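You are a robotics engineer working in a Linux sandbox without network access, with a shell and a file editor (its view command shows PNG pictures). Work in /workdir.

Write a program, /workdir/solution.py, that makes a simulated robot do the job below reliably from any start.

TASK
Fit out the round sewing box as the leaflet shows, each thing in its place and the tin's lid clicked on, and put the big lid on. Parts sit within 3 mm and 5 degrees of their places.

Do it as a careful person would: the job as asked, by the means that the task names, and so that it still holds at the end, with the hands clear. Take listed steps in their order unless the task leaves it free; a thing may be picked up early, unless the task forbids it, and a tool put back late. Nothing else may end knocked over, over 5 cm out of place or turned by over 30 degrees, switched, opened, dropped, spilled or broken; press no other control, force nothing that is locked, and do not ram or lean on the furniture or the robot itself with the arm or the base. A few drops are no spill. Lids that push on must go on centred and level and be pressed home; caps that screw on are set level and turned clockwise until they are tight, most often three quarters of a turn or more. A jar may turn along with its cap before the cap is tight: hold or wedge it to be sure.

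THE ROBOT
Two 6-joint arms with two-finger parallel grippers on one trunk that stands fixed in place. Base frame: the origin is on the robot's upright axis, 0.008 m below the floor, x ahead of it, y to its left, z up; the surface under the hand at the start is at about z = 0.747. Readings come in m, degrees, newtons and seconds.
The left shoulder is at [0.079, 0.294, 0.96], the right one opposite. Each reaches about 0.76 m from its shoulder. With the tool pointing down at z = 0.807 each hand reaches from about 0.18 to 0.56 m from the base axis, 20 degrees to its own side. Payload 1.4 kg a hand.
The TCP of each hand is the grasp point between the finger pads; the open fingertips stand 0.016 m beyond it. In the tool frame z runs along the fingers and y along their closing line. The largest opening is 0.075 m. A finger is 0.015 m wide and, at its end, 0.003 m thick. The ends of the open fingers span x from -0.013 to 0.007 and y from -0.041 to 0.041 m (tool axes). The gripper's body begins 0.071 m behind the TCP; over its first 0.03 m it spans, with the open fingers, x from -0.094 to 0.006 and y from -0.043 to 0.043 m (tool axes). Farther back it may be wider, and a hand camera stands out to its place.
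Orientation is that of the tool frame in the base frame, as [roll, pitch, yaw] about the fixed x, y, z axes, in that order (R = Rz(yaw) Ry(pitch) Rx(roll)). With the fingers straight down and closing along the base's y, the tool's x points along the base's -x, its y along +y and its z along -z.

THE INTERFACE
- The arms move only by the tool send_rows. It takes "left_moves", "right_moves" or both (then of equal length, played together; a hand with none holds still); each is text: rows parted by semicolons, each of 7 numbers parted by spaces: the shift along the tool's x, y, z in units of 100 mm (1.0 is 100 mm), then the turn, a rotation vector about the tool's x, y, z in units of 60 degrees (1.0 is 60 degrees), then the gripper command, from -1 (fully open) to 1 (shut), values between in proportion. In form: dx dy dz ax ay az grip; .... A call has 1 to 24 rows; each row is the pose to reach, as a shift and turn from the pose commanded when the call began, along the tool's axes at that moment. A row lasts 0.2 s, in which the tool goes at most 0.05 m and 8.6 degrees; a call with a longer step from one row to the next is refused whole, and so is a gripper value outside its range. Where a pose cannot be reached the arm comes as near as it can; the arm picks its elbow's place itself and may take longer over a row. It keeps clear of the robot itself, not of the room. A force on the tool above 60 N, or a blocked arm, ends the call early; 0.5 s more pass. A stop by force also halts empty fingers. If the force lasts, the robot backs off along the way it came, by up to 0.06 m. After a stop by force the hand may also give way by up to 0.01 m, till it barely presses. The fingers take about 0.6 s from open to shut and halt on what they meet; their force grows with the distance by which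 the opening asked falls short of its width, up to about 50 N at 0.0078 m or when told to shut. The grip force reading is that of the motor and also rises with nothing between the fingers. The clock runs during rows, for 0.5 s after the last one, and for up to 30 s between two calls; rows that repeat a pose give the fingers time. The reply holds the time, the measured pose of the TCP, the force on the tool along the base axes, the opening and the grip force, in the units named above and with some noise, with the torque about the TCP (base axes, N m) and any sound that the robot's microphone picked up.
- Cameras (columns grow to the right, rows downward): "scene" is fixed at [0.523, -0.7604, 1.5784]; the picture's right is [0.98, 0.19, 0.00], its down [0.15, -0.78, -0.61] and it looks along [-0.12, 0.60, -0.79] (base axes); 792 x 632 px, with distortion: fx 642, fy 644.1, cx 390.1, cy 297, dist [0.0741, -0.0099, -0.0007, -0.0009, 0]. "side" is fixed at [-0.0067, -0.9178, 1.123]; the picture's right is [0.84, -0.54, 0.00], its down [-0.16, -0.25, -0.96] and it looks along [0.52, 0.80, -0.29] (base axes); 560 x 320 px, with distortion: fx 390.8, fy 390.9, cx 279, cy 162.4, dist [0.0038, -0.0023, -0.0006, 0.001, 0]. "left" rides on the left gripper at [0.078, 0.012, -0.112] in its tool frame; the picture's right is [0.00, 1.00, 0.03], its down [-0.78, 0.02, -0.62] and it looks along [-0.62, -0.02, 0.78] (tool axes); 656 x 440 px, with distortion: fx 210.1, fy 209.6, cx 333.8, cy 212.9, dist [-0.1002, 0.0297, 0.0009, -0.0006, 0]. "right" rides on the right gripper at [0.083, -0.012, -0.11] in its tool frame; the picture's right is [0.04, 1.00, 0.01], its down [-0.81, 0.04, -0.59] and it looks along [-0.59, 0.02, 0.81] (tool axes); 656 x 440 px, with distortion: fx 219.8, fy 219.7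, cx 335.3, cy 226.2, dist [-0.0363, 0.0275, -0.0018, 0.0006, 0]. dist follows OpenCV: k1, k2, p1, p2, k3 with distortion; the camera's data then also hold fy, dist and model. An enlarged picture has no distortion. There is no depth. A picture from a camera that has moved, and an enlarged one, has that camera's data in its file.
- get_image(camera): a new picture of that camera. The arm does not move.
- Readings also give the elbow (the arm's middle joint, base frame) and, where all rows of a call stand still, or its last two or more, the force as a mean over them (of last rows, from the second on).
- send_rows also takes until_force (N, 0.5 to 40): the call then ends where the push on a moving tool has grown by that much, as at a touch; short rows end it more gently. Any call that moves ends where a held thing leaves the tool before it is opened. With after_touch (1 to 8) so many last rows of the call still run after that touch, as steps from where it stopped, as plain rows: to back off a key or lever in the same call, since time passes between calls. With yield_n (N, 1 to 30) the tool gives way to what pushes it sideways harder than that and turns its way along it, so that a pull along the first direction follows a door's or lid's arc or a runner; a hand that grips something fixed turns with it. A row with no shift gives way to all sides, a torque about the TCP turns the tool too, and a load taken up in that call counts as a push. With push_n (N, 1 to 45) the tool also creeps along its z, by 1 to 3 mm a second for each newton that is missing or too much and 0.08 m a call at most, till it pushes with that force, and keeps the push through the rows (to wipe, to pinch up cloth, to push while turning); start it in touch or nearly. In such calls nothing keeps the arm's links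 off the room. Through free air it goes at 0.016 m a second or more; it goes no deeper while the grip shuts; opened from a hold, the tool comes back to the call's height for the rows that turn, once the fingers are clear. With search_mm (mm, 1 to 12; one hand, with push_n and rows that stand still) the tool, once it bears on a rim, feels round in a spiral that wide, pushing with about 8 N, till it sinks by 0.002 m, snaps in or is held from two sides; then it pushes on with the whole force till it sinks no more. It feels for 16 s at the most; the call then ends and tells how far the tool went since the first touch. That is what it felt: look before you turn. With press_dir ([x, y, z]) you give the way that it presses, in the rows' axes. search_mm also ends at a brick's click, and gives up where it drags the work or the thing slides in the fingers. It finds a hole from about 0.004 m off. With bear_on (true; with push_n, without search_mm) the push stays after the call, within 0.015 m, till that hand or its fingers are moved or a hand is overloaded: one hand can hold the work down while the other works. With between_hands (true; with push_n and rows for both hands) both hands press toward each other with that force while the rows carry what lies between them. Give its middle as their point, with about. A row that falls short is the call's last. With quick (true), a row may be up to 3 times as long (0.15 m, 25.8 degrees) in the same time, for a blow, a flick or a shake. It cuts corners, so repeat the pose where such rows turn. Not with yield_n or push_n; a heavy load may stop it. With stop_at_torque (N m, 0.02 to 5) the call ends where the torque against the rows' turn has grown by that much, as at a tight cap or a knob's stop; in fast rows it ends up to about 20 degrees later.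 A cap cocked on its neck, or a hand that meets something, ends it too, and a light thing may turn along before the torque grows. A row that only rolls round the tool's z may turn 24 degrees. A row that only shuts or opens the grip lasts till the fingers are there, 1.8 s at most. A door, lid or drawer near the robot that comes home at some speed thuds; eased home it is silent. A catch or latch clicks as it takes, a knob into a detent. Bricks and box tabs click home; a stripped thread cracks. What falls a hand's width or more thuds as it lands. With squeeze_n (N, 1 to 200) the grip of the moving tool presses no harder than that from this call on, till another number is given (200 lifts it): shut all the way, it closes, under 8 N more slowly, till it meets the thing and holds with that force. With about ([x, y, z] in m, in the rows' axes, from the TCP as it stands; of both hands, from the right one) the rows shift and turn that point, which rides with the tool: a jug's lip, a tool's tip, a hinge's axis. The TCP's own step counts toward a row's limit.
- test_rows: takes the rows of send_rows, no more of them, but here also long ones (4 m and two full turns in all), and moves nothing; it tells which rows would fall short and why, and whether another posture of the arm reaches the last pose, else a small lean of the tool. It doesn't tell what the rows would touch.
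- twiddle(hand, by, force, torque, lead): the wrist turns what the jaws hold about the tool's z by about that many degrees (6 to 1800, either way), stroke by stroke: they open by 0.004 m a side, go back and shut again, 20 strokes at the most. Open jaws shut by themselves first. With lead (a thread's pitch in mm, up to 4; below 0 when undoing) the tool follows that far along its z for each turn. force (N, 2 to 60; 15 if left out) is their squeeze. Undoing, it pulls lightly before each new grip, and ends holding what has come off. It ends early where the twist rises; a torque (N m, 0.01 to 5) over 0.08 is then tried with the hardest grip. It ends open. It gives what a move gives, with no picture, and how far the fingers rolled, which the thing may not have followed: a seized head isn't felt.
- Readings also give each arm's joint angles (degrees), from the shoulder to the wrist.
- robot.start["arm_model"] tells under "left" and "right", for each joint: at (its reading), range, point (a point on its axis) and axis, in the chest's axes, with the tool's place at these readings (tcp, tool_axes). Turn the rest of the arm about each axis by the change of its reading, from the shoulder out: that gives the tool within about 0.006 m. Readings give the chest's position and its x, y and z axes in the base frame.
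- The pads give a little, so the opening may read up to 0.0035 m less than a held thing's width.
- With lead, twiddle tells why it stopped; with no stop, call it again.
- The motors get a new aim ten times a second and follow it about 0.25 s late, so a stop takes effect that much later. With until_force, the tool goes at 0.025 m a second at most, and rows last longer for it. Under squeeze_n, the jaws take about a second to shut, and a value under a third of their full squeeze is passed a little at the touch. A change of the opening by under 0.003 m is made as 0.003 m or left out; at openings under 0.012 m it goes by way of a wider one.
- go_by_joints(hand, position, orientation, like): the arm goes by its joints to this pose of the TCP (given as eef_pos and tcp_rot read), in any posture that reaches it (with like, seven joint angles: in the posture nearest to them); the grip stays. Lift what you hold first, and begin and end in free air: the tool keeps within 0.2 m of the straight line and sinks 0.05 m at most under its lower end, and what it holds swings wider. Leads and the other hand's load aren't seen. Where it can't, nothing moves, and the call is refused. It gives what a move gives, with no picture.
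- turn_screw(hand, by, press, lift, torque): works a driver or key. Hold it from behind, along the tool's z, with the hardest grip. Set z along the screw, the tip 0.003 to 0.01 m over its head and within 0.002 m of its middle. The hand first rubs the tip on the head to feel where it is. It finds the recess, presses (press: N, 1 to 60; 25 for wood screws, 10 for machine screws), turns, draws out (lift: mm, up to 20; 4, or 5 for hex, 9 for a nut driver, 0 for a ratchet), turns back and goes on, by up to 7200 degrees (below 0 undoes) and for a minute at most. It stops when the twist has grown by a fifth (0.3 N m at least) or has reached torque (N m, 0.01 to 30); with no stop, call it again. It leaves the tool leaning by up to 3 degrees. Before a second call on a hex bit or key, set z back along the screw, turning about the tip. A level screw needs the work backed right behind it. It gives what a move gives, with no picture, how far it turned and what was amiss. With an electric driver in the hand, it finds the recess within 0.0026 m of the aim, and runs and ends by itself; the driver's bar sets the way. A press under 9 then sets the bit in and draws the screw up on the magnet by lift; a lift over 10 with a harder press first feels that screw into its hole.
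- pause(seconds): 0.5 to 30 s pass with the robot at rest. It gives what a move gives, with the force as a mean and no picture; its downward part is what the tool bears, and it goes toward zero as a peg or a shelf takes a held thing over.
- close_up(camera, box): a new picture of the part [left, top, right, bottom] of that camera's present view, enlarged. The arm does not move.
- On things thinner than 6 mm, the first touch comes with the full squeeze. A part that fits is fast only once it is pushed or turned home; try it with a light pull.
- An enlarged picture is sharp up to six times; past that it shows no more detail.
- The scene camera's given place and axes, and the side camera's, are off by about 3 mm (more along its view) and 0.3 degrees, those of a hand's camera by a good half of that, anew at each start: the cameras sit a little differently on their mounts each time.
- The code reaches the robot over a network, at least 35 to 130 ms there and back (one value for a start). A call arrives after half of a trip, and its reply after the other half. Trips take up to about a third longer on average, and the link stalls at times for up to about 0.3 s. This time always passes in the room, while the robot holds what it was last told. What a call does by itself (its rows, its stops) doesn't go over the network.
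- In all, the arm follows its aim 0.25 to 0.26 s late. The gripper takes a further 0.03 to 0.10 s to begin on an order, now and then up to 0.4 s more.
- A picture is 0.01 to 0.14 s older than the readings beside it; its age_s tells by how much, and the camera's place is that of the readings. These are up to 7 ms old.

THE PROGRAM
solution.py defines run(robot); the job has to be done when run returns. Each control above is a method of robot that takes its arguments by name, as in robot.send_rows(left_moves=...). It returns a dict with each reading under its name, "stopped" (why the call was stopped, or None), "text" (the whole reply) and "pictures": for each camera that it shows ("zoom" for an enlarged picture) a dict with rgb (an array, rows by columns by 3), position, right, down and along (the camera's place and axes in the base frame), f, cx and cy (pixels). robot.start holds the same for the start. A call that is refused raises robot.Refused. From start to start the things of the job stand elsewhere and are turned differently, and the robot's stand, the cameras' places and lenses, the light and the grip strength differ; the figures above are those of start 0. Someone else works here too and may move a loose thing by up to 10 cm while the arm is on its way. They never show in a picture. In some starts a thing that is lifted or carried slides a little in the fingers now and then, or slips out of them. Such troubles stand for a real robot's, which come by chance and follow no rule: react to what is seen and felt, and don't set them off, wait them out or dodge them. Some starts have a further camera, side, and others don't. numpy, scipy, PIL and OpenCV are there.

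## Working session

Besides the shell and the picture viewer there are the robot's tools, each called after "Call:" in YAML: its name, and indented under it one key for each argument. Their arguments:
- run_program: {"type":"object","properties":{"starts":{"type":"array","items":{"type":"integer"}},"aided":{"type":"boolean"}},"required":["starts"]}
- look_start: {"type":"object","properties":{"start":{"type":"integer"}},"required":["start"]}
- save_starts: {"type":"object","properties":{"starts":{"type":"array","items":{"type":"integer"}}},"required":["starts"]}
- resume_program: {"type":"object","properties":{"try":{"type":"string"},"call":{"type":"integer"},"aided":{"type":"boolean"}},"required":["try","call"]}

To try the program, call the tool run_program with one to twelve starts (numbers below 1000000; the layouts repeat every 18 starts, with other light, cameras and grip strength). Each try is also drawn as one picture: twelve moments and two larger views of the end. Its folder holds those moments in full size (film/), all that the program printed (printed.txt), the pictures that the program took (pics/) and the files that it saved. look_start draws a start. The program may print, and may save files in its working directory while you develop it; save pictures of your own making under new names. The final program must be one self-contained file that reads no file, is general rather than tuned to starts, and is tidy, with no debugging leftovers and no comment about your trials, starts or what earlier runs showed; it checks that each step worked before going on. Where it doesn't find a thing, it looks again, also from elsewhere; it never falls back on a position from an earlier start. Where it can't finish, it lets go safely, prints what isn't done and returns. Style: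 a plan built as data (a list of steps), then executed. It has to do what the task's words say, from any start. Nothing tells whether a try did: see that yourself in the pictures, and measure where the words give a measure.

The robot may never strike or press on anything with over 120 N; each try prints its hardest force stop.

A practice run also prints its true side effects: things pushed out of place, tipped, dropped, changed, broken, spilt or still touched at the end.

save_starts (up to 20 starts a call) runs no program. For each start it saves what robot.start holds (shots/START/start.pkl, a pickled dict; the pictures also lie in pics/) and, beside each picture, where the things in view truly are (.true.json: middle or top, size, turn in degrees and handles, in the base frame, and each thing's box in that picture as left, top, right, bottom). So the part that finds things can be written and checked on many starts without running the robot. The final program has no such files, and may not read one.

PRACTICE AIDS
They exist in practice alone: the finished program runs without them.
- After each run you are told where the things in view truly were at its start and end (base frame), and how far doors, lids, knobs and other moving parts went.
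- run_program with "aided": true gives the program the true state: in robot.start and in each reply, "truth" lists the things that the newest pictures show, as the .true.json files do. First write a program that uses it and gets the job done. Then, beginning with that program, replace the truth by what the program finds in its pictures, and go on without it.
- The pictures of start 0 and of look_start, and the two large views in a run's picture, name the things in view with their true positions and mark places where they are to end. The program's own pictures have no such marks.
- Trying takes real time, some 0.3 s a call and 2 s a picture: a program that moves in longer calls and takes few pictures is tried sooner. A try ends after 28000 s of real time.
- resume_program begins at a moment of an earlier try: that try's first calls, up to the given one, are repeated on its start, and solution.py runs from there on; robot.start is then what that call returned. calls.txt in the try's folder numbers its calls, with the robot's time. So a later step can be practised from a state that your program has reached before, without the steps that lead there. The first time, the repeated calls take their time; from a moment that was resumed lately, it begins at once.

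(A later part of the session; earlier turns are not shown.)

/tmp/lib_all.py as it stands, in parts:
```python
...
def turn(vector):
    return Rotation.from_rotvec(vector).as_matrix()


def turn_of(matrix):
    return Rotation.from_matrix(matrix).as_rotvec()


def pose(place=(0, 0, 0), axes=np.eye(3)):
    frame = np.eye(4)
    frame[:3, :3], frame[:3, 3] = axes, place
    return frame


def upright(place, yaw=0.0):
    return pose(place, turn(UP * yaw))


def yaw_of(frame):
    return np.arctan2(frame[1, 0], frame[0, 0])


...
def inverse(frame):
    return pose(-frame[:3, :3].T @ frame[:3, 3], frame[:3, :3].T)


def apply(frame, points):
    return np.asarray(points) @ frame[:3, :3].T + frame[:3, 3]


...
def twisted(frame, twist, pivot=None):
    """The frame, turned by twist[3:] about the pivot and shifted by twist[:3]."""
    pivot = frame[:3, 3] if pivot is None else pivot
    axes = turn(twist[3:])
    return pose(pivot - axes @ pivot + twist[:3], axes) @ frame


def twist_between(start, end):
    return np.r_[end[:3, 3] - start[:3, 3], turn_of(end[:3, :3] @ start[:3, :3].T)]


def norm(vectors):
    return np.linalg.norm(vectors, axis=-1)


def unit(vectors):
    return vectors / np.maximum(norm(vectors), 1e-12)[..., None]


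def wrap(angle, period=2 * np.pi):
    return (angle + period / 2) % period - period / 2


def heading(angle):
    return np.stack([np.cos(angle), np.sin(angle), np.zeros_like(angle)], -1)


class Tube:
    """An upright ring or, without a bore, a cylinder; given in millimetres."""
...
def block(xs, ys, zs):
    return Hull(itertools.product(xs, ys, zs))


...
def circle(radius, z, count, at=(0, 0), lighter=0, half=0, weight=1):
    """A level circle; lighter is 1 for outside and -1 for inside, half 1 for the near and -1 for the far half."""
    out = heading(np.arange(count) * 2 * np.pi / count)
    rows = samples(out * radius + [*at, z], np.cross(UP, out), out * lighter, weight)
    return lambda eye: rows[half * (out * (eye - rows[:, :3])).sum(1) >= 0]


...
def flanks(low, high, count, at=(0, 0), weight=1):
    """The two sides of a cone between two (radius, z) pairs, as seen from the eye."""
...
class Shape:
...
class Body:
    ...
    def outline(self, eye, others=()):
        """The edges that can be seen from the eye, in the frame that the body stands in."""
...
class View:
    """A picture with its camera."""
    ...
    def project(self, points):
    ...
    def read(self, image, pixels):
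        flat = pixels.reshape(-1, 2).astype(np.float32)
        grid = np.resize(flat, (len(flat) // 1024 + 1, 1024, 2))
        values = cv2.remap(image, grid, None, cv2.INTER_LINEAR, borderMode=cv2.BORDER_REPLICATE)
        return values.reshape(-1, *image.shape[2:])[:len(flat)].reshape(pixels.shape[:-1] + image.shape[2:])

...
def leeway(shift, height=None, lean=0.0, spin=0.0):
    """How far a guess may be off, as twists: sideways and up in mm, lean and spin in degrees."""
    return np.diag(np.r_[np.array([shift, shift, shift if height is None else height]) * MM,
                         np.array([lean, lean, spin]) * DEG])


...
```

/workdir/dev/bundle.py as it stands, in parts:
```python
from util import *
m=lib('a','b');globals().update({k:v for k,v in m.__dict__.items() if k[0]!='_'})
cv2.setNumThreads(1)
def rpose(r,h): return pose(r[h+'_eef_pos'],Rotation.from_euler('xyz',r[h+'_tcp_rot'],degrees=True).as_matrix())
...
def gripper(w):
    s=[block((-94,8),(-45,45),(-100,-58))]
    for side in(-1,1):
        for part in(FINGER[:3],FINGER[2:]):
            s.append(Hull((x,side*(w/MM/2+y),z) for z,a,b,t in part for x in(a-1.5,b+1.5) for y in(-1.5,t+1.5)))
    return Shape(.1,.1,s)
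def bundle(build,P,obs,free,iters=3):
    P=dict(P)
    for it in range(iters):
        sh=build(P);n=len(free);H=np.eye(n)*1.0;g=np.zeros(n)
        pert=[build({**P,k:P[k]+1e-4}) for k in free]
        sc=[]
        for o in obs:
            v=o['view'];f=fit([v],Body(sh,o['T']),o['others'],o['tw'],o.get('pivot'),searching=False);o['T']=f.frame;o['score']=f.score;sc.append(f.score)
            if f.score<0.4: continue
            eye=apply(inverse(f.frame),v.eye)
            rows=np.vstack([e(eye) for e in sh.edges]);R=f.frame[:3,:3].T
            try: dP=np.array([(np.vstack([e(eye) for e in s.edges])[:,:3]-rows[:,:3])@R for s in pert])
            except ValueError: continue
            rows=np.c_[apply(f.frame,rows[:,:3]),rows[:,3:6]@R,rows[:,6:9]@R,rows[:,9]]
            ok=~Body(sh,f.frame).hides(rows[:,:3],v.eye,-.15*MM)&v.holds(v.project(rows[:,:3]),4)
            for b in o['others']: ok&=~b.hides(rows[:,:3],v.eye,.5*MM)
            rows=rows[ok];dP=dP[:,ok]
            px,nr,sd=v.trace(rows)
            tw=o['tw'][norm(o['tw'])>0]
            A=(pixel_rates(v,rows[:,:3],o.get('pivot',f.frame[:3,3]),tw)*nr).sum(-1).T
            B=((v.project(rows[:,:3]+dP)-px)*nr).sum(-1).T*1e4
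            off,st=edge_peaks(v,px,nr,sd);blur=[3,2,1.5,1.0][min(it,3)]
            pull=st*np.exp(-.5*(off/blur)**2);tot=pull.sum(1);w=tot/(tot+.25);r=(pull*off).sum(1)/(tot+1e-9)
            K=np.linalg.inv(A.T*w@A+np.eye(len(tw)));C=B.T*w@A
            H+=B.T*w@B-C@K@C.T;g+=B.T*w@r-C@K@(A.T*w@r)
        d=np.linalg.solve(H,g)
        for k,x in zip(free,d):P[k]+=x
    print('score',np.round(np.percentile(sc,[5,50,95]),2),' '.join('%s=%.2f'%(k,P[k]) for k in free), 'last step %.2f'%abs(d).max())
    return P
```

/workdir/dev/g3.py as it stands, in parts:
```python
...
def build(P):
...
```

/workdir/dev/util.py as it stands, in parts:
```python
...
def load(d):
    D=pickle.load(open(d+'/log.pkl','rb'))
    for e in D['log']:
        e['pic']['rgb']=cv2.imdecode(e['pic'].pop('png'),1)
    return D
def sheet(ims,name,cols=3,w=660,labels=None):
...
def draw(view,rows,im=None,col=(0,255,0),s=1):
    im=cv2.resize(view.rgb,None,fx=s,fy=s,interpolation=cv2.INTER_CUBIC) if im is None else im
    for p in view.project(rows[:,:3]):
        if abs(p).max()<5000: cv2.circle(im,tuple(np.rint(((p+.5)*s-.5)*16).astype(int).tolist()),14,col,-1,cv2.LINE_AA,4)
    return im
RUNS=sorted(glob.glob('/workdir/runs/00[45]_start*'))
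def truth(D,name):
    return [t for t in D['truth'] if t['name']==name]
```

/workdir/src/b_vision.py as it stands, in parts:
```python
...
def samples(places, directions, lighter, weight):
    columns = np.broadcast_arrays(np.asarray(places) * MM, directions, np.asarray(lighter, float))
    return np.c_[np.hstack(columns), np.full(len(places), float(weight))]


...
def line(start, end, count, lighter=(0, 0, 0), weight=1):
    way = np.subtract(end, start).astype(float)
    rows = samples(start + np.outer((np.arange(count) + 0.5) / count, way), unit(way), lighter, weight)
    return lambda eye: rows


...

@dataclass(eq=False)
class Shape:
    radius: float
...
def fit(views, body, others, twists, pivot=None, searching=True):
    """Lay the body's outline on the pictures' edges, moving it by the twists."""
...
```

View /workdir/v/a.png

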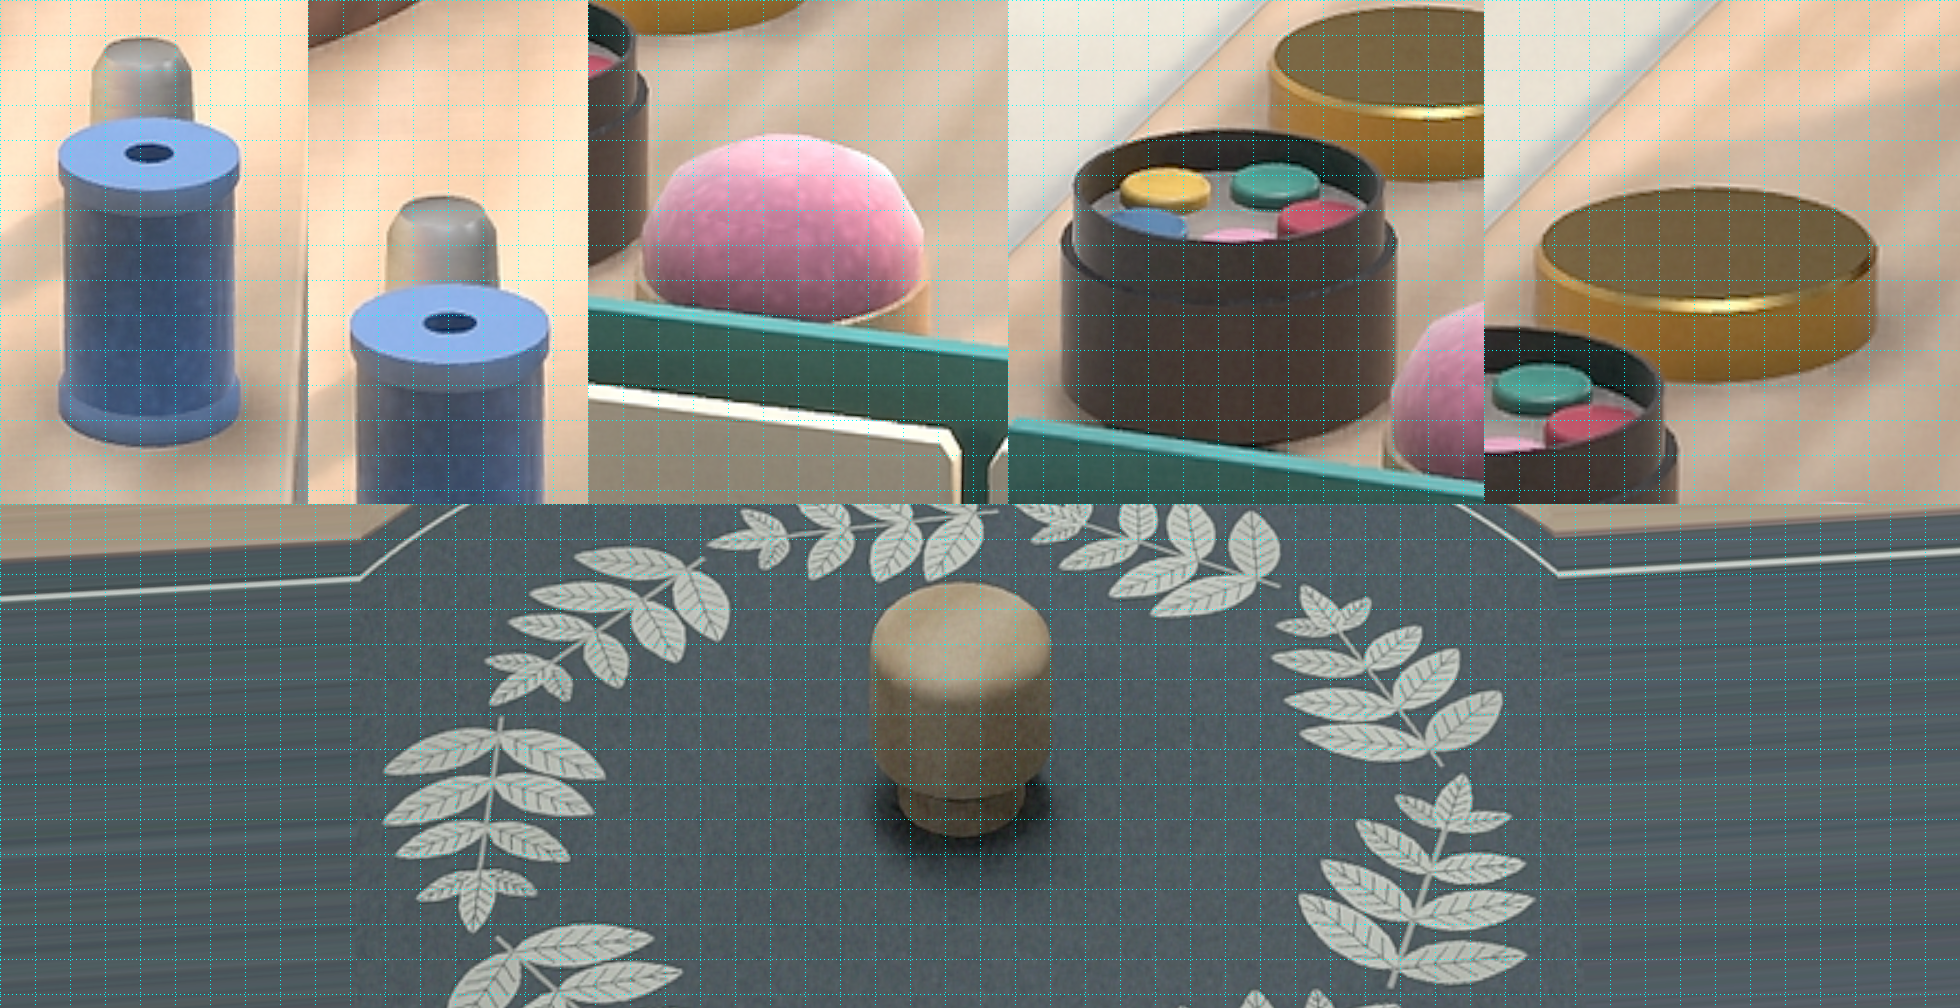

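```bash
cd /workdir; cat > src/d_chain.py <<'EOF'


# ---------------------------------------------------------------- the arms' kinematics and errors

JOINTS = [0, 1, 3, 4, 5, 6]


class Chain:
    """One arm's joints, as robot.start describes them."""

    def __init__(self, start, side):
        model = start["arm_model"][side]
        chest = pose(start["chest position"], np.array(start["chest axes"]).T)
        self.rest = np.radians(model["at"])[JOINTS]
        self.limits = np.radians(model["range"])[JOINTS].T
        self.points = apply(chest, np.array(model["point"])[JOINTS])
        self.axes = unit(np.array(model["axis"])[JOINTS] @ chest[:3, :3].T)
        self.tool = chest @ pose(model["tcp"], turn(turn_of(np.array(model["tool_axes"]).T)))
        self.base = self.points[0]

    def forward(self, angles):
        """The tool's frame, its rates for each joint, and a point on each joint's axis."""
        frame, points, axes = np.eye(4), np.empty((6, 3)), np.empty((6, 3))
        for k, turned in enumerate(turn(self.axes * (angles - self.rest)[:, None])):
            points[k], axes[k] = apply(frame, self.points[k]), frame[:3, :3] @ self.axes[k]
            frame = frame @ pose(self.points[k] - turned @ self.points[k], turned)
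        frame = frame @ self.tool
        return frame, np.vstack([np.cross(axes, frame[:3, 3] - points).T, axes.T]), points

    def solve(self, frame):
        """Joint angles that give the frame with the elbow up, or None."""
        angles = np.radians([0.0, 35, 85, 45, 90, 0])
        here, there = self.forward(angles)[0], frame[:3, 3] - 0.2 * frame[:3, 2] - self.base
        bearing = np.arctan2(there[1], there[0])
        angles[0] = bearing * self.axes[0, 2]
        angles[5] = wrap(yaw_of(frame) - yaw_of(here) - bearing) * np.sign(self.axes[5, 2])
        weights = np.array([1, 1, 1, 0.3, 0.3, 0.3])
        for _ in range(14):
            here, rates, _ = self.forward(angles)
            error, rates = twist_between(here, frame) * weights, rates * weights[:, None]
            if norm(error) < 2e-4:
                return angles
            step = np.linalg.solve(rates.T @ rates + 1e-5 * np.eye(6), rates.T @ error)
            angles = np.clip(angles + step * min(1, 0.6 / np.abs(step).max()), *self.limits)
        return None

    def slack(self, frame):
        """Degrees that are left, at this frame, to a joint's limit or a too straight elbow."""
        angles = self.solve(frame)
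        if angles is None:
            return -90.0
        return min(np.degrees(np.abs(self.limits - angles)).min() - 6, np.degrees(angles[2]) - 38)


class PoseError:
    """How far a hand truly lies from its reading: a Gaussian process over the arm's posture."""

    SMOOTH = np.diag(leeway(1.5, 1.5, 0.3, 0.3)) ** 2
    PLAY = np.diag(leeway(0.4, 0.4, 0.1, 0.15)) ** 2
    SPAN = np.radians([40, 22, 22, 35, 30, 80])
    MASSES = np.array([0.5, 1.0, 0.5, 0.45, 0.4, 0.6])

    def __init__(self, chain):
        self.chain, self.sightings, self.weights = chain, [], None

    def effects(self, angles):
        """What offsets of the joints, their sag and offsets of the base and tool do to the hand."""
        frame, rates, points = self.chain.forward(angles)
        masses = np.vstack([points[1:], apply(frame, [-0.044, 0, -0.09])])
        loads = np.array([9.8 * self.MASSES[k:] @ np.cross(UP, masses[k:] - points[k]) @ rates[3:, k]
                          for k in range(6)])
        of_base = np.eye(6)
        of_base[:3, 3:] = np.cross(np.eye(3), frame[:3, 3] - self.chain.base).T
        return np.hstack([rates * np.radians([0.7, 0.7, 0.7, 2, 2, 3]),
                          rates[:, 3:] * np.radians([0, 0, 0, 1.5, 1.5, 1.5])[:, None],
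                          rates * loads * np.radians([0, 0.05, 0.1, 0.4, 1.3, 0.5]),
                          of_base @ leeway(7, 5, 0.4, 0.4),
                          np.vstack([frame[:3, :3] * 2 * MM, np.zeros((3, 3))])])

    def likeness(self, angles, effects):
        known = np.array([sighting[0] for sighting in self.sightings])
        near = np.exp(-0.5 * (((angles - known) / self.SPAN) ** 2).sum(1))
        return effects @ np.vstack([sighting[1] for sighting in self.sightings]).T + np.kron(near, np.diag(self.SMOOTH))

    def learn(self, angles, error, doubt):
        others = [old for old in self.sightings if norm((old[0] - angles) / self.SPAN) > 0.12]
        self.sightings = others[-70:] + [(angles, self.effects(angles), error, doubt + np.diag(self.PLAY))]
        gram = np.vstack([self.likeness(*sighting[:2]) for sighting in self.sightings])
        for k, sighting in enumerate(self.sightings):
            gram[6 * k:6 * k + 6, 6 * k:6 * k + 6] += sighting[3]
        self.weights = np.linalg.inv(gram)

    def predict(self, angles):
        """The error as a twist, and its covariance."""
        effects = self.effects(angles)
        doubt = effects @ effects.T + np.diag(self.SMOOTH + self.PLAY)
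        if not self.sightings:
            return np.zeros(6), doubt
        likeness = self.likeness(angles, effects)
        gain = likeness @ self.weights
        return gain @ np.concatenate([sighting[2] for sighting in self.sightings]), doubt - gain @ likeness.T
EOF
cd dev; sed -i "s/lib('a','b')/lib('a','b','d')/" bundle.py; python3 - <<'EOF'
s=open('g3.py').read().split("import sys")[0]
s+='''
out={**pickle.load(open('/tmp/cal0.pkl','rb')),**pickle.load(open('/tmp/cal1.pkl','rb'))}
U=np.array([MM,MM,MM,DEG,DEG,DEG]);BOX=build(P);res=[];E=[]
for d in RUNS:
    if d.endswith('t2'): continue
    T,obs,S=out[d];D=load(d);L=D['log']
    for h in('left','right'):
        pe=PoseError(Chain(S,h))
        for o in obs:
            if o['h']==h and o['q'][2]>35*DEG: pe.learn(o['q'],twist_between(o['G'],T@inverse(o['T'])@o['G']),np.zeros((6,6)))
        for i,e in enumerate(L):
            if e['cam']!=h or not e['tag'].startswith('at '):continue
            q=np.radians(e['read'][h+'_joint angles'])[JOINTS];G0=rpose(e['read'],h);mu,C=pe.predict(q);G=twisted(G0,mu)
            v=View(e['pic'],G@inverse(G0));oth=[Body(gripper(.075),G)]
            f=fit([v],Body(BOX,T),oth,np.linalg.cholesky(C).T*1.3,G[:3,3])
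            G2=T@inverse(f.frame)@G
            good=f.score>.5 and f.seen>100
            if good and q[2]>38*DEG and pe.sightings: E.append(twist_between(G,G2)/U)
            if good and q[2]>35*DEG: pe.learn(q,twist_between(G0,G2),f.doubt*4)
            if not good: G2=G
            if q[2]>33*DEG: res.append(dict(d=d,name=e['tag'][3:],pic=L[i+1]['pic'],wide=e['pic'],corr=G2@inverse(G0),G=G2,h=h,good=good,truth=min(truth(D,e['tag'][3:]),key=lambda t:norm(t['centre']-G[:3,3]))))
E=np.array(E);print(len(res),len(E),E.std(0).round(2),abs(E).max(0).round(2))
pickle.dump(res,open('/workdir/dev/at.pkl','wb'))
'''
open('g7.py','w').write(s)
EOF
export OMP_NUM_THREADS=1; time python3 g7.py
cat > g8.py <<'EOF'
from bundle import *
A=pickle.load(open('at.pkl','rb'))
def reel(P):
    globals().update(P)
    return Shape(.013,.036,[Tube(13,0,fl),Tube(13,H-fl,H),Tube(rb,0,H)],[circle(13,H,48),circle(rh,H,16,lighter=1),circle(r0,0,36),flanks((rb,4),(rb,32),10),circle(13,H-fl,20)])
def thimble(P):
    globals().update(P)
    return Shape(.009,.022,[Tube(r0,0,1),Tube(r2,0,z2),Tube(r3,0,H)],[circle(r0,z0,30),flanks((r1,3),(r2,z2),8),circle(r3,H,24),circle(r2,z2,24,half=-1)])
def cushion(P):
    globals().update(P)
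    return Shape(.021,.036,[Tube(21,0,zc),Tube(19,0,24),Tube(16,0,29),Tube(11,0,33)],[circle(21,0,40),flanks((21,0),(21,zc),6),circle(rc,zc,48),circle(rd,zd,48)])
def tin(P):
    globals().update(P)
    return Shape(.024,.028,[Tube(24,0,zs),Tube(rn,0,H,ri)],[circle(24,0,48,lighter=1),flanks((24,0),(24,zs),6),circle(24,zs,40),circle(rn,H,48,half=-1),circle(rn,H,48,half=1),circle(ri,H,30),circle(ri,zf,40,lighter=-1)])
def tinlid(P):
    globals().update(P)
    return Shape(.025,.011,[Tube(r0,0,zs),Tube(rt,0,H)],[circle(r0,0,48),flanks((r0,0),(r0,zs),3),circle(r0,zs,48),circle(rt,H,48)])
def lid(P):
    globals().update(P)
    return Shape(.115,.04,[Tube(114.3,0,H),Tube(rk,22,zk)],[circle(114.3,0,60),circle(114.3,H,100),circle(ro,H,60,lighter=-1),circle(ri,H,60,lighter=1),flanks((rk,24),(rk,35),5),circle(rk2,zk,20,half=-1),circle(rk,zl,20,half=1)])
ims=[];lab=[]
for key,b,P in[('reel',reel,dict(fl=3,H=36,rb=12.2,rh=3.5,r0=13)),('thimble',thimble,dict(r0=9,z0=.5,r1=8.2,r2=7.2,z2=18,r3=5,H=22)),('cushion',cushion,dict(zc=18,rc=21,rd=20,zd=18.2)),('button tin',tin,dict(zs=20,rn=22.3,H=28,ri=20.8,zf=21)),('tin lid',tinlid,dict(r0=24.9,zs=9.5,rt=23.5,H=11)),('box lid',lid,dict(H=16,rk=13,rk2=12,zk=38,zl=23,ro=109,ri=108))]:
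    obs=[];ee=[]
    for a in [a for a in A if a['name'].endswith(key)][:24]:
        t=a['truth'];T=upright([*t['centre'][:2],t['foot_top_z'][0]]);v=View(a['pic'],a['corr']);oth=[Body(gripper(.075),a['G'])];tw=leeway(2,1,.4)
        f=fit([v],Body(b(P),T),oth,tw);v.maps=None
        obs.append(dict(view=v,T=f.frame,others=oth,tw=tw,T0=T))
    print(key);P=bundle(b,P,obs,[k for k in P if (key,k) not in(('thimble','r0'),('thimble','H'),('tin lid','r0'))],6)
    E=np.array([twist_between(o['T0'],o['T'])[:3]/MM for o in obs if o['score']>.4]);print(len(E),len(obs),np.median(E,0).round(1),E.std(0).round(1))
    for o in obs[1:3]:
        v=o['view'];rows=Body(b(P),o['T']).outline(v.eye,o['others']);im=draw(v,rows,s=2);px=v.project(rows[:,:3])*2
        lo=np.maximum(px.min(0)-50,0).astype(int);hi=(px.max(0)+50).astype(int);ims.append(im[lo[1]:hi[1],lo[0]:hi[0]]);lab.append('%.2f'%o['score'])
sheet(ims,'a',4,490,lab)
EOF
time python3 g8.py
```

```text
118 88 [1.29 1.31 0.89 0.27 0.16 0.2 ] [5.07 5.35 2.79 0.97 0.45 0.55]
reel
score [0.86 0.92 0.94] fl=2.78 H=36.04 rb=12.19 rh=3.49 r0=12.96 last step 0.00
24 24 [0.2 1.6 1. ] [1.1 0.6 0.5]
thimble
score [0.53 0.59 0.66] z0=1.36 r1=8.34 r2=7.07 z2=18.87 r3=5.29 last step 0.11
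18 18 [-0.5  0.7  0.5] [1.3 0.9 1.9]
cushion
score [0.77 0.82 0.84] zc=18.84 rc=21.03 rd=19.90 zd=19.02 last step 0.05
7 7 [-1.   1.6  1.3] [1.5 0.4 1. ]
button tin
score [0.82 0.84 0.89] zs=19.41 rn=22.22 H=27.53 ri=21.36 zf=21.46 last step 0.10
7 7 [-0.4  2.2  0.7] [1.4 0.7 0.6]
tin lid
score [0.85 0.87 0.92] zs=10.18 rt=23.95 H=11.34 last step 0.00
8 8 [ 2.1  0.6 -2.4] [1.2 1.3 0.4]
box lid
score [0.91 0.95 0.96] H=16.06 rk=13.10 rk2=12.85 zk=38.47 zl=23.84 ro=108.87 ri=107.61 last step 0.01
8 8 [ 1.7 -0.3 -2.6] [0.9 1.  0.2]
real	0m34.668s
user	0m33.569s
sys	0m1.068s

real	0m23.061s
user	0m22.074s
sys	0m0.980s
```

View /workdir/v/a.png

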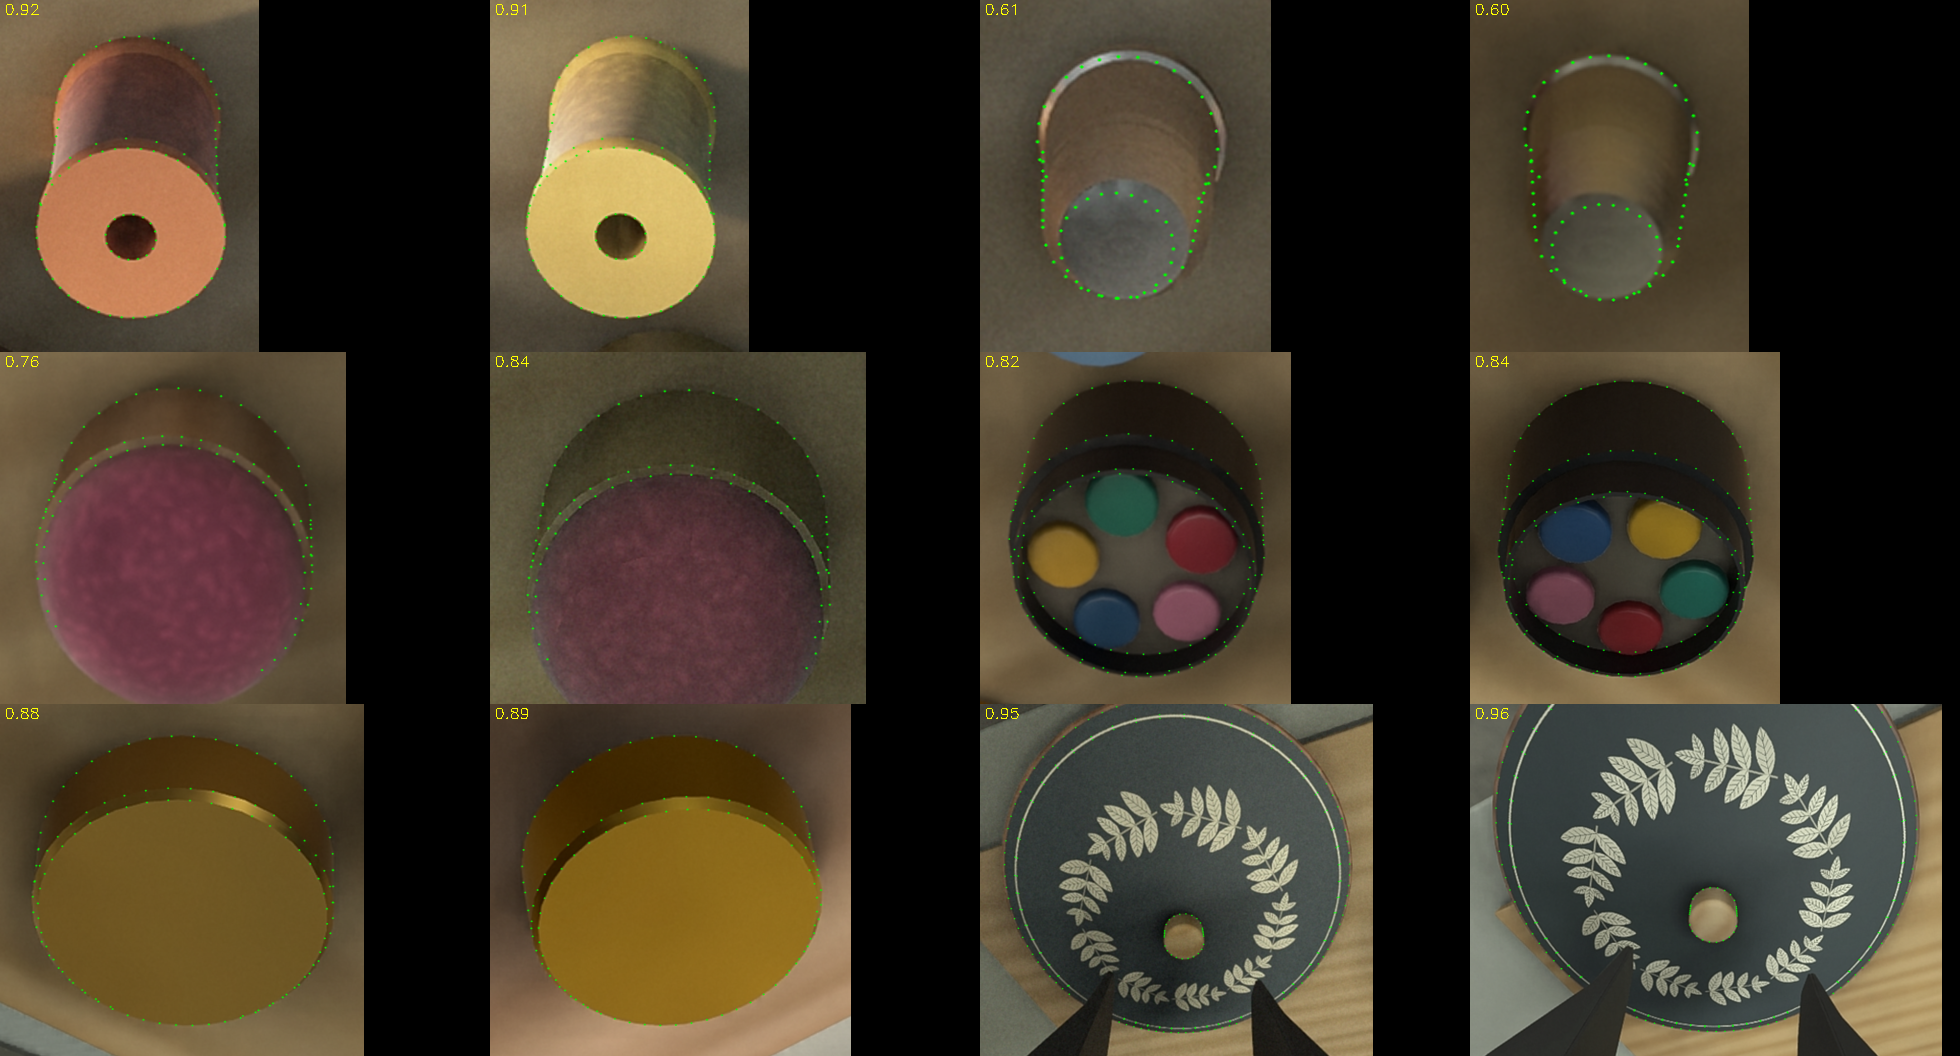

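```bash
cd /workdir; python3 - <<'EOF'
s=open('src/b_vision.py').read()
s=s.replace('''@dataclass(eq=False)
class Shape:''','''def dome(radius, foot, top, count):
    """The horizon of half an ellipsoid."""
    size, middle = np.array([radius, radius, top - foot]), UP * foot
    ring = heading(np.arange(count) * 2 * np.pi / count)

    def seen_from(eye):
        away = (eye / MM - middle) / size
        axis, near = unit(away), 1 / max(norm(away), 1.01)
        side = unit(np.cross(UP, axis))
        out = ring @ [side, np.cross(axis, side), axis]
        places = axis * near + out * np.sqrt(1 - near ** 2)
        return samples(places * size + middle, unit(np.cross(axis, out) * size), (0, 0, 0), 1)[places[:, 2] > 0]
    return seen_from


@dataclass(eq=False)
class Shape:''')
open('src/b_vision.py','w').write(s)
EOF
cd dev; python3 - <<'EOF'
s=open('g4.py').read()
new="P.update(R=109.5,Ri=106,H=52,F=6,pr=2.75,ph=25,p1x=21.94,p1y=67.53,p2x=50.2,p2y=50.2,p3x=67.53,p3y=21.94,ax=-38.18,ay=38.18,ai=21.8,ao=25.6,bx=-42.43,by=-42.43,bi=24.8,bo=28.6,rh=12.7,rc=11.8,s1x=-19.11,s1y=76.65,s2x=-76.65,s2y=19.11,sr=5.2,sh=17,gr=98,gi=2.3,go=7.45,gh=42)\nfree="
for f in('g4.py','g7.py'):
    s=open(f).read().replace('free=',new);open(f,'w').write(s)
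s=open('g8.py').read()
s=s.replace("[circle(r0,z0,30),flanks((r1,3),(r2,z2),8),circle(r3,H,24),circle(r2,z2,24,half=-1)]","[circle(r0,z0,30,lighter=-1),circle(r4,z4,30,lighter=1),flanks((r1,3),(r2,z2),8),circle(r3,H,30)]").replace("dict(r0=9,z0=.5,r1=8.2,r2=7.2,z2=18,r3=5,H=22)","dict(r0=9,z0=1.3,r4=8.4,z4=2,r1=8.3,r2=7.2,z2=18,r3=5.8,H=21)")
s=s.replace("circle(rd,zd,48)])","circle(rd,zd,48),dome(re,zd,H,60)])").replace("dict(zc=18,rc=21,rd=20,zd=18.2)","dict(zc=19,rc=21,rd=20,zd=19,re=20,H=36)").replace("Tube(19,0,24),Tube(16,0,29),Tube(11,0,33)","Tube(18.5,0,24),Tube(15.5,0,29),Tube(10.5,0,33)")
s=s.replace("tw=leeway(2,1,.4)","tw=leeway(2,.5,.3)").replace("(('thimble','r0'),('thimble','H'),('tin lid','r0'))","(('thimble','z2'),)").replace("dict(r0=24.9,zs=9.5,rt=23.5,H=11)","dict(r0=24.5,zs=10,rt=23.5,H=11)")
s=s.replace("114.3","R").replace("dict(H=16,rk=13,rk2=12,zk=38,zl=23,ro=109,ri=108)","dict(R=113.5,H=16,rk=13,rk2=12.7,zk=38.2,zl=23.7,ro=108.1,ri=106.9)")
s=s.replace("ims=[];lab=[]","""def divider(P):
    globals().update(P)
    E=[line((-L,y,z),(L,y,z),36) for y in(-W,W) for z in(0,H)]+[line((x,y,0),(x,y,H),8) for y in(-W,W) for x in(-L,L)]+[line((x,-W,H),(x,W,H),3) for x in(-L,L)]
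    return Shape(.105,.036,[block((-L,L),(-W,W),(0,H))],E)
def fingers(P):
    globals().update(P);w=37.5
    return Shape(.1,.1,[Tube(1,500,501)],[line((a[0],s*(w+a[1]),a[2]),(b[0],s*(w+b[1]),b[2]),n,np.array(l)*[1,s,1]) for s in(1,-1) for a,b,n,l in[((5,y1,13),(5,y2,-1),10,(0,1,0)),((5,y3,-10),(5,y4,-30),10,(0,1,0)),((x1,0,10),(x2,0,-20),16,(0,-1,0)),((3,.4,zt),(3,1.6,zt),3,(0,0,1))]])
ims=[];lab=[]
obs=[];seen=set();P=dict(y1=3,y2=6.5,y3=10,y4=20,x1=-11,x2=-36,zt=16)
for a in A:
    if (a['d'],a['h']) in seen or not a['name'].endswith(('box lid','divider')):continue
    seen.add((a['d'],a['h']));v=View(a['pic'],a['corr']);tw=leeway(2,2,.2,.2);f=fit([v],Body(fingers(P),a['G']),[],tw);obs.append(dict(view=v,T=f.frame,others=[],tw=tw,T0=a['G']))
P=bundle(fingers,P,obs,list(P),10);E=np.array([(inverse(o['T0'])@o['T'])[:3,3]/MM for o in obs]);print(len(E),E.mean(0).round(1),E.std(0).round(1))
for o in obs[:2]:ims.append(draw(o['view'],Body(fingers(P),o['T']).outline(o['view'].eye),s=2)[400:,300:1100]);lab.append(o['score'])""")
s=s.replace("for key,b,P in[","for key,b,P in[('divider',divider,dict(L=105.2,W=2,H=36)),").replace("t['foot_top_z'][0]]);","t['foot_top_z'][0]],t['yaw']*DEG);").replace("tw=leeway(2,.5,.3)","tw=leeway(2,.5,.3,.7*(key=='divider'))").replace("in obs[1:3]:","in obs[1:4 if key=='thimble' else 3 if key=='divider' else 2 if key=='cushion' else 1]:")
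open('g8.py','w').write(s)
EOF
export OMP_NUM_THREADS=1; python3 g4.py 0 & python3 g4.py 1 ; wait; python3 g7.py; python3 g8.py
```

```text
118 88 [1.28 1.39 0.91 0.26 0.15 0.19] [5.31 5.21 2.73 0.93 0.37 0.58]
score [0.83 0.9  0.93] y1=2.68 y2=5.13 y3=7.05 y4=15.56 x1=-17.24 x2=-36.64 zt=13.47 last step 0.02
17 [ 3.5  0.  -6. ] [1.7 1.4 1.6]
divider
score [0.84 0.89 0.98] L=108.05 W=2.05 H=32.86 last step 0.15
17 17 [1.1 0.9 0.1] [2.  1.6 0.3]
reel
score [0.87 0.91 0.94] fl=2.77 H=36.08 rb=12.20 rh=3.49 r0=12.95 last step 0.02
24 24 [0.6 0.6 0.5] [1.1 0.6 0.4]
thimble
score [0.74 0.89 0.93] r0=9.16 z0=1.36 r4=8.51 z4=1.83 r1=8.41 r2=7.72 r3=5.92 H=20.77 last step 0.01
18 18 [-1.1  0.6  2.6] [0.8 0.8 0.4]
cushion
score [0.7  0.74 0.77] zc=19.50 rc=20.99 rd=19.96 zd=19.89 re=20.51 H=36.23 last step 0.05
7 7 [-1.2  0.6  1.8] [1.5 0.4 0.8]
button tin
score [0.75 0.8  0.83] zs=19.33 rn=22.25 H=27.49 ri=21.39 zf=20.59 last step 0.06
7 7 [-0.2  1.4  0.1] [1.4 1.  0.5]
tin lid
score [0.85 0.87 0.92] r0=24.47 zs=10.03 rt=23.54 H=11.16 last step 0.01
8 8 [-0.1  0.8 -0.3] [1.2 1.1 0.6]
box lid
score [0.91 0.95 0.96] R=113.68 H=15.95 rk=13.03 rk2=12.82 zk=38.17 zl=23.66 ro=108.28 ri=107.02 last step 0.01
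8 8 [ 1.5  0.8 -1.9] [0.7 1.1 0.2]
```

View /workdir/v/a.png

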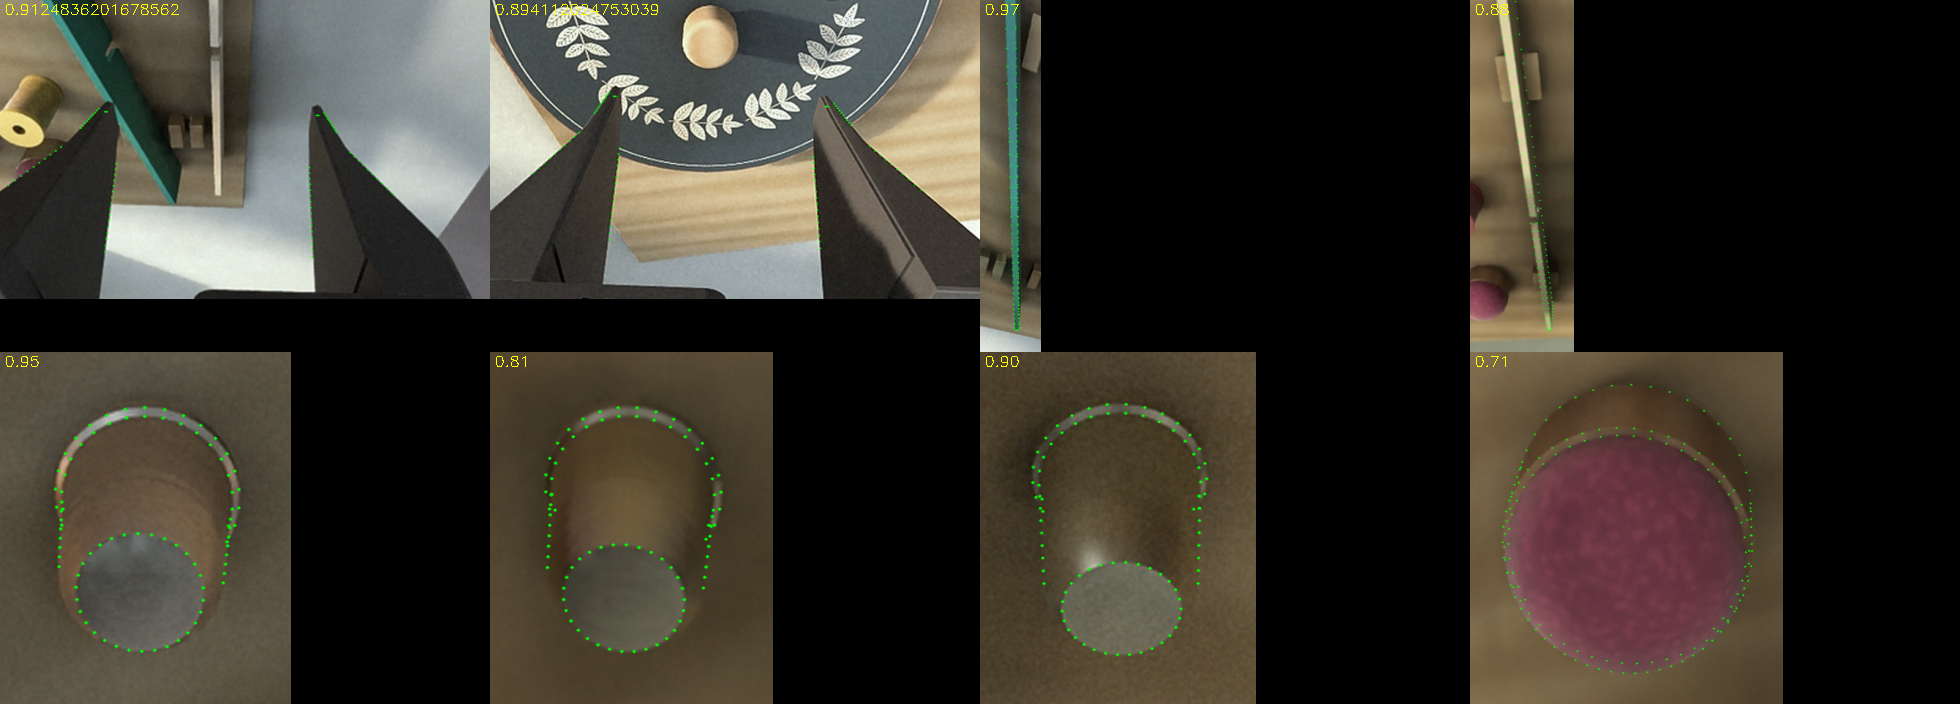

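```bash
cd /workdir/dev; python3 - <<'EOF'
s=open('bundle.py').read()
s=s.replace("g+=B.T*w@r-C@K@(A.T*w@r)","g+=B.T*w@r-C@K@(A.T*w@r-(np.linalg.pinv(tw.T)@twist_between(o['T0'],f.frame) if 'T0' in o else 0))").replace("H=np.eye(n)*1.0","H=np.eye(n)*0.5")
s=s.replace("        d=np.linalg.solve(H,g)\n","            o['upd']=(K,C,A.T*w@r-np.linalg.pinv(tw.T)@twist_between(o['T0'],f.frame),tw)\n        d=np.linalg.solve(H,g)\n        for o in obs:\n            if 'upd' in o:\n                K,C,b,tw=o.pop('upd');o['T']=twisted(o['T'],K@(b-C.T@d)@tw)\n")
open('bundle.py','w').write(s)
s=open('g8.py').read()
s=s.replace("('divider',divider,dict(L=105.2,W=2,H=36)),","").replace("dict(y1=3,y2=6.5,y3=10,y4=20,x1=-11,x2=-36,zt=16)","dict(y1=2.7,y2=5.2,y3=7.5,y4=16,x1=-12,x2=-32,zt=16)").replace("tw=leeway(2,.5,.3,","tw=leeway(1.5,.7,.3,")
s=s.replace("(('thimble','z2'),)","(('thimble','z2'),('thimble','H'),('button tin','H'))").replace("r3=5.8,H=21","r3=5.9,H=22").replace("z0=1.3,r4=8.4,z4=2","z0=2,r4=8.4,z4=2.5")
open('g8.py','w').write(s)
EOF
export OMP_NUM_THREADS=1; python3 g8.py; cat > g9.py <<'EOF'
from bundle import *
from scipy.optimize import least_squares
import json
p=json.load(open('../runs/002_start4/pics/001_zoom.json'));p['rgb']=cv2.imread('../runs/002_start4/leaf.png')[:,:,::-1].copy()
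T=upright([.449,-.106,.752],5*DEG);v=View(p,T@inverse(twisted(T,np.array([6*MM,1.9*MM,.3*MM,-.2*DEG,-.1*DEG,0]))))
uv=np.array([(77,208),(563,11),(698,368),(281,613)])
def F(a): return upright([a[0],a[1],.743],a[2])@pose(axes=turn([0,-a[3],0]))
def res(a): return (v.project(apply(F(a),[(a[5],a[4]/2,0),(a[5],-a[4]/2,0),(0,-a[4]/2,0),(0,a[4]/2,0)]))-uv).ravel()
r=least_squares(res,[.7,-.1,0,1,.4,.3]);a=r.x;print(a,np.degrees(a[2:4]),r.fun.round(1))
g=np.mgrid[330:-10:-.4,230:-230:-.4].transpose(1,2,0)*MM
im=v.read(v.rgb,v.project(apply(F(a),np.dstack([g,0*g[...,0]])))).copy();im[25::50,::5]=(0,255,255);im[::5,25::50]=(0,255,255)
cv2.imwrite('../v/a.png',im[:,:,::-1])
EOF
python3 g9.py
```

```text
score [0.79 0.94 0.98] y1=2.80 y2=5.18 y3=6.30 y4=14.29 x1=-10.98 x2=-32.17 zt=16.66 last step 0.01
17 [ 2.1 -0.  -0. ] [1.7 1.4 1.6]
reel
score [0.85 0.91 0.93] fl=2.75 H=36.64 rb=12.18 rh=3.49 r0=12.66 last step 0.00
24 24 [0.6 0.7 0. ] [1.1 0.6 0.4]
thimble
score [0.75 0.9  0.94] r0=9.23 z0=2.63 r4=8.57 z4=3.09 r1=8.53 r2=7.84 r3=5.98 last step 0.02
18 18 [-0.5  0.4  0. ] [0.8 0.8 0.2]
cushion
score [0.69 0.73 0.78] zc=19.74 rc=21.16 rd=20.09 zd=20.04 re=20.41 H=37.95 last step 0.14
7 7 [-0.8  0.5  0.7] [1.5 0.3 0.5]
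button tin
score [0.77 0.81 0.84] zs=19.72 rn=22.26 ri=21.42 zf=21.65 last step 0.31
7 7 [ 0.   1.3 -0.4] [1.4 1.  0.6]
tin lid
score [0.85 0.87 0.92] r0=24.40 zs=10.00 rt=23.47 H=11.12 last step 0.01
8 8 [-0.4  0.9  0.1] [1.1 1.1 0.6]
box lid
score [0.91 0.95 0.96] R=112.11 H=16.45 rk=12.85 rk2=12.64 zk=38.36 zl=24.06 ro=106.79 ri=105.55 last step 0.05
8 8 [ 0.  1. -0.] [0.7 1.  0.2]
[ 0.69965931 -0.06404634  0.2842597   1.04415181  0.42114696  0.30136784] [16.28688085 59.82549191] [ 1.1 -0.8 -0.7  0.6  0.6 -0.9 -1.   1.1]
```

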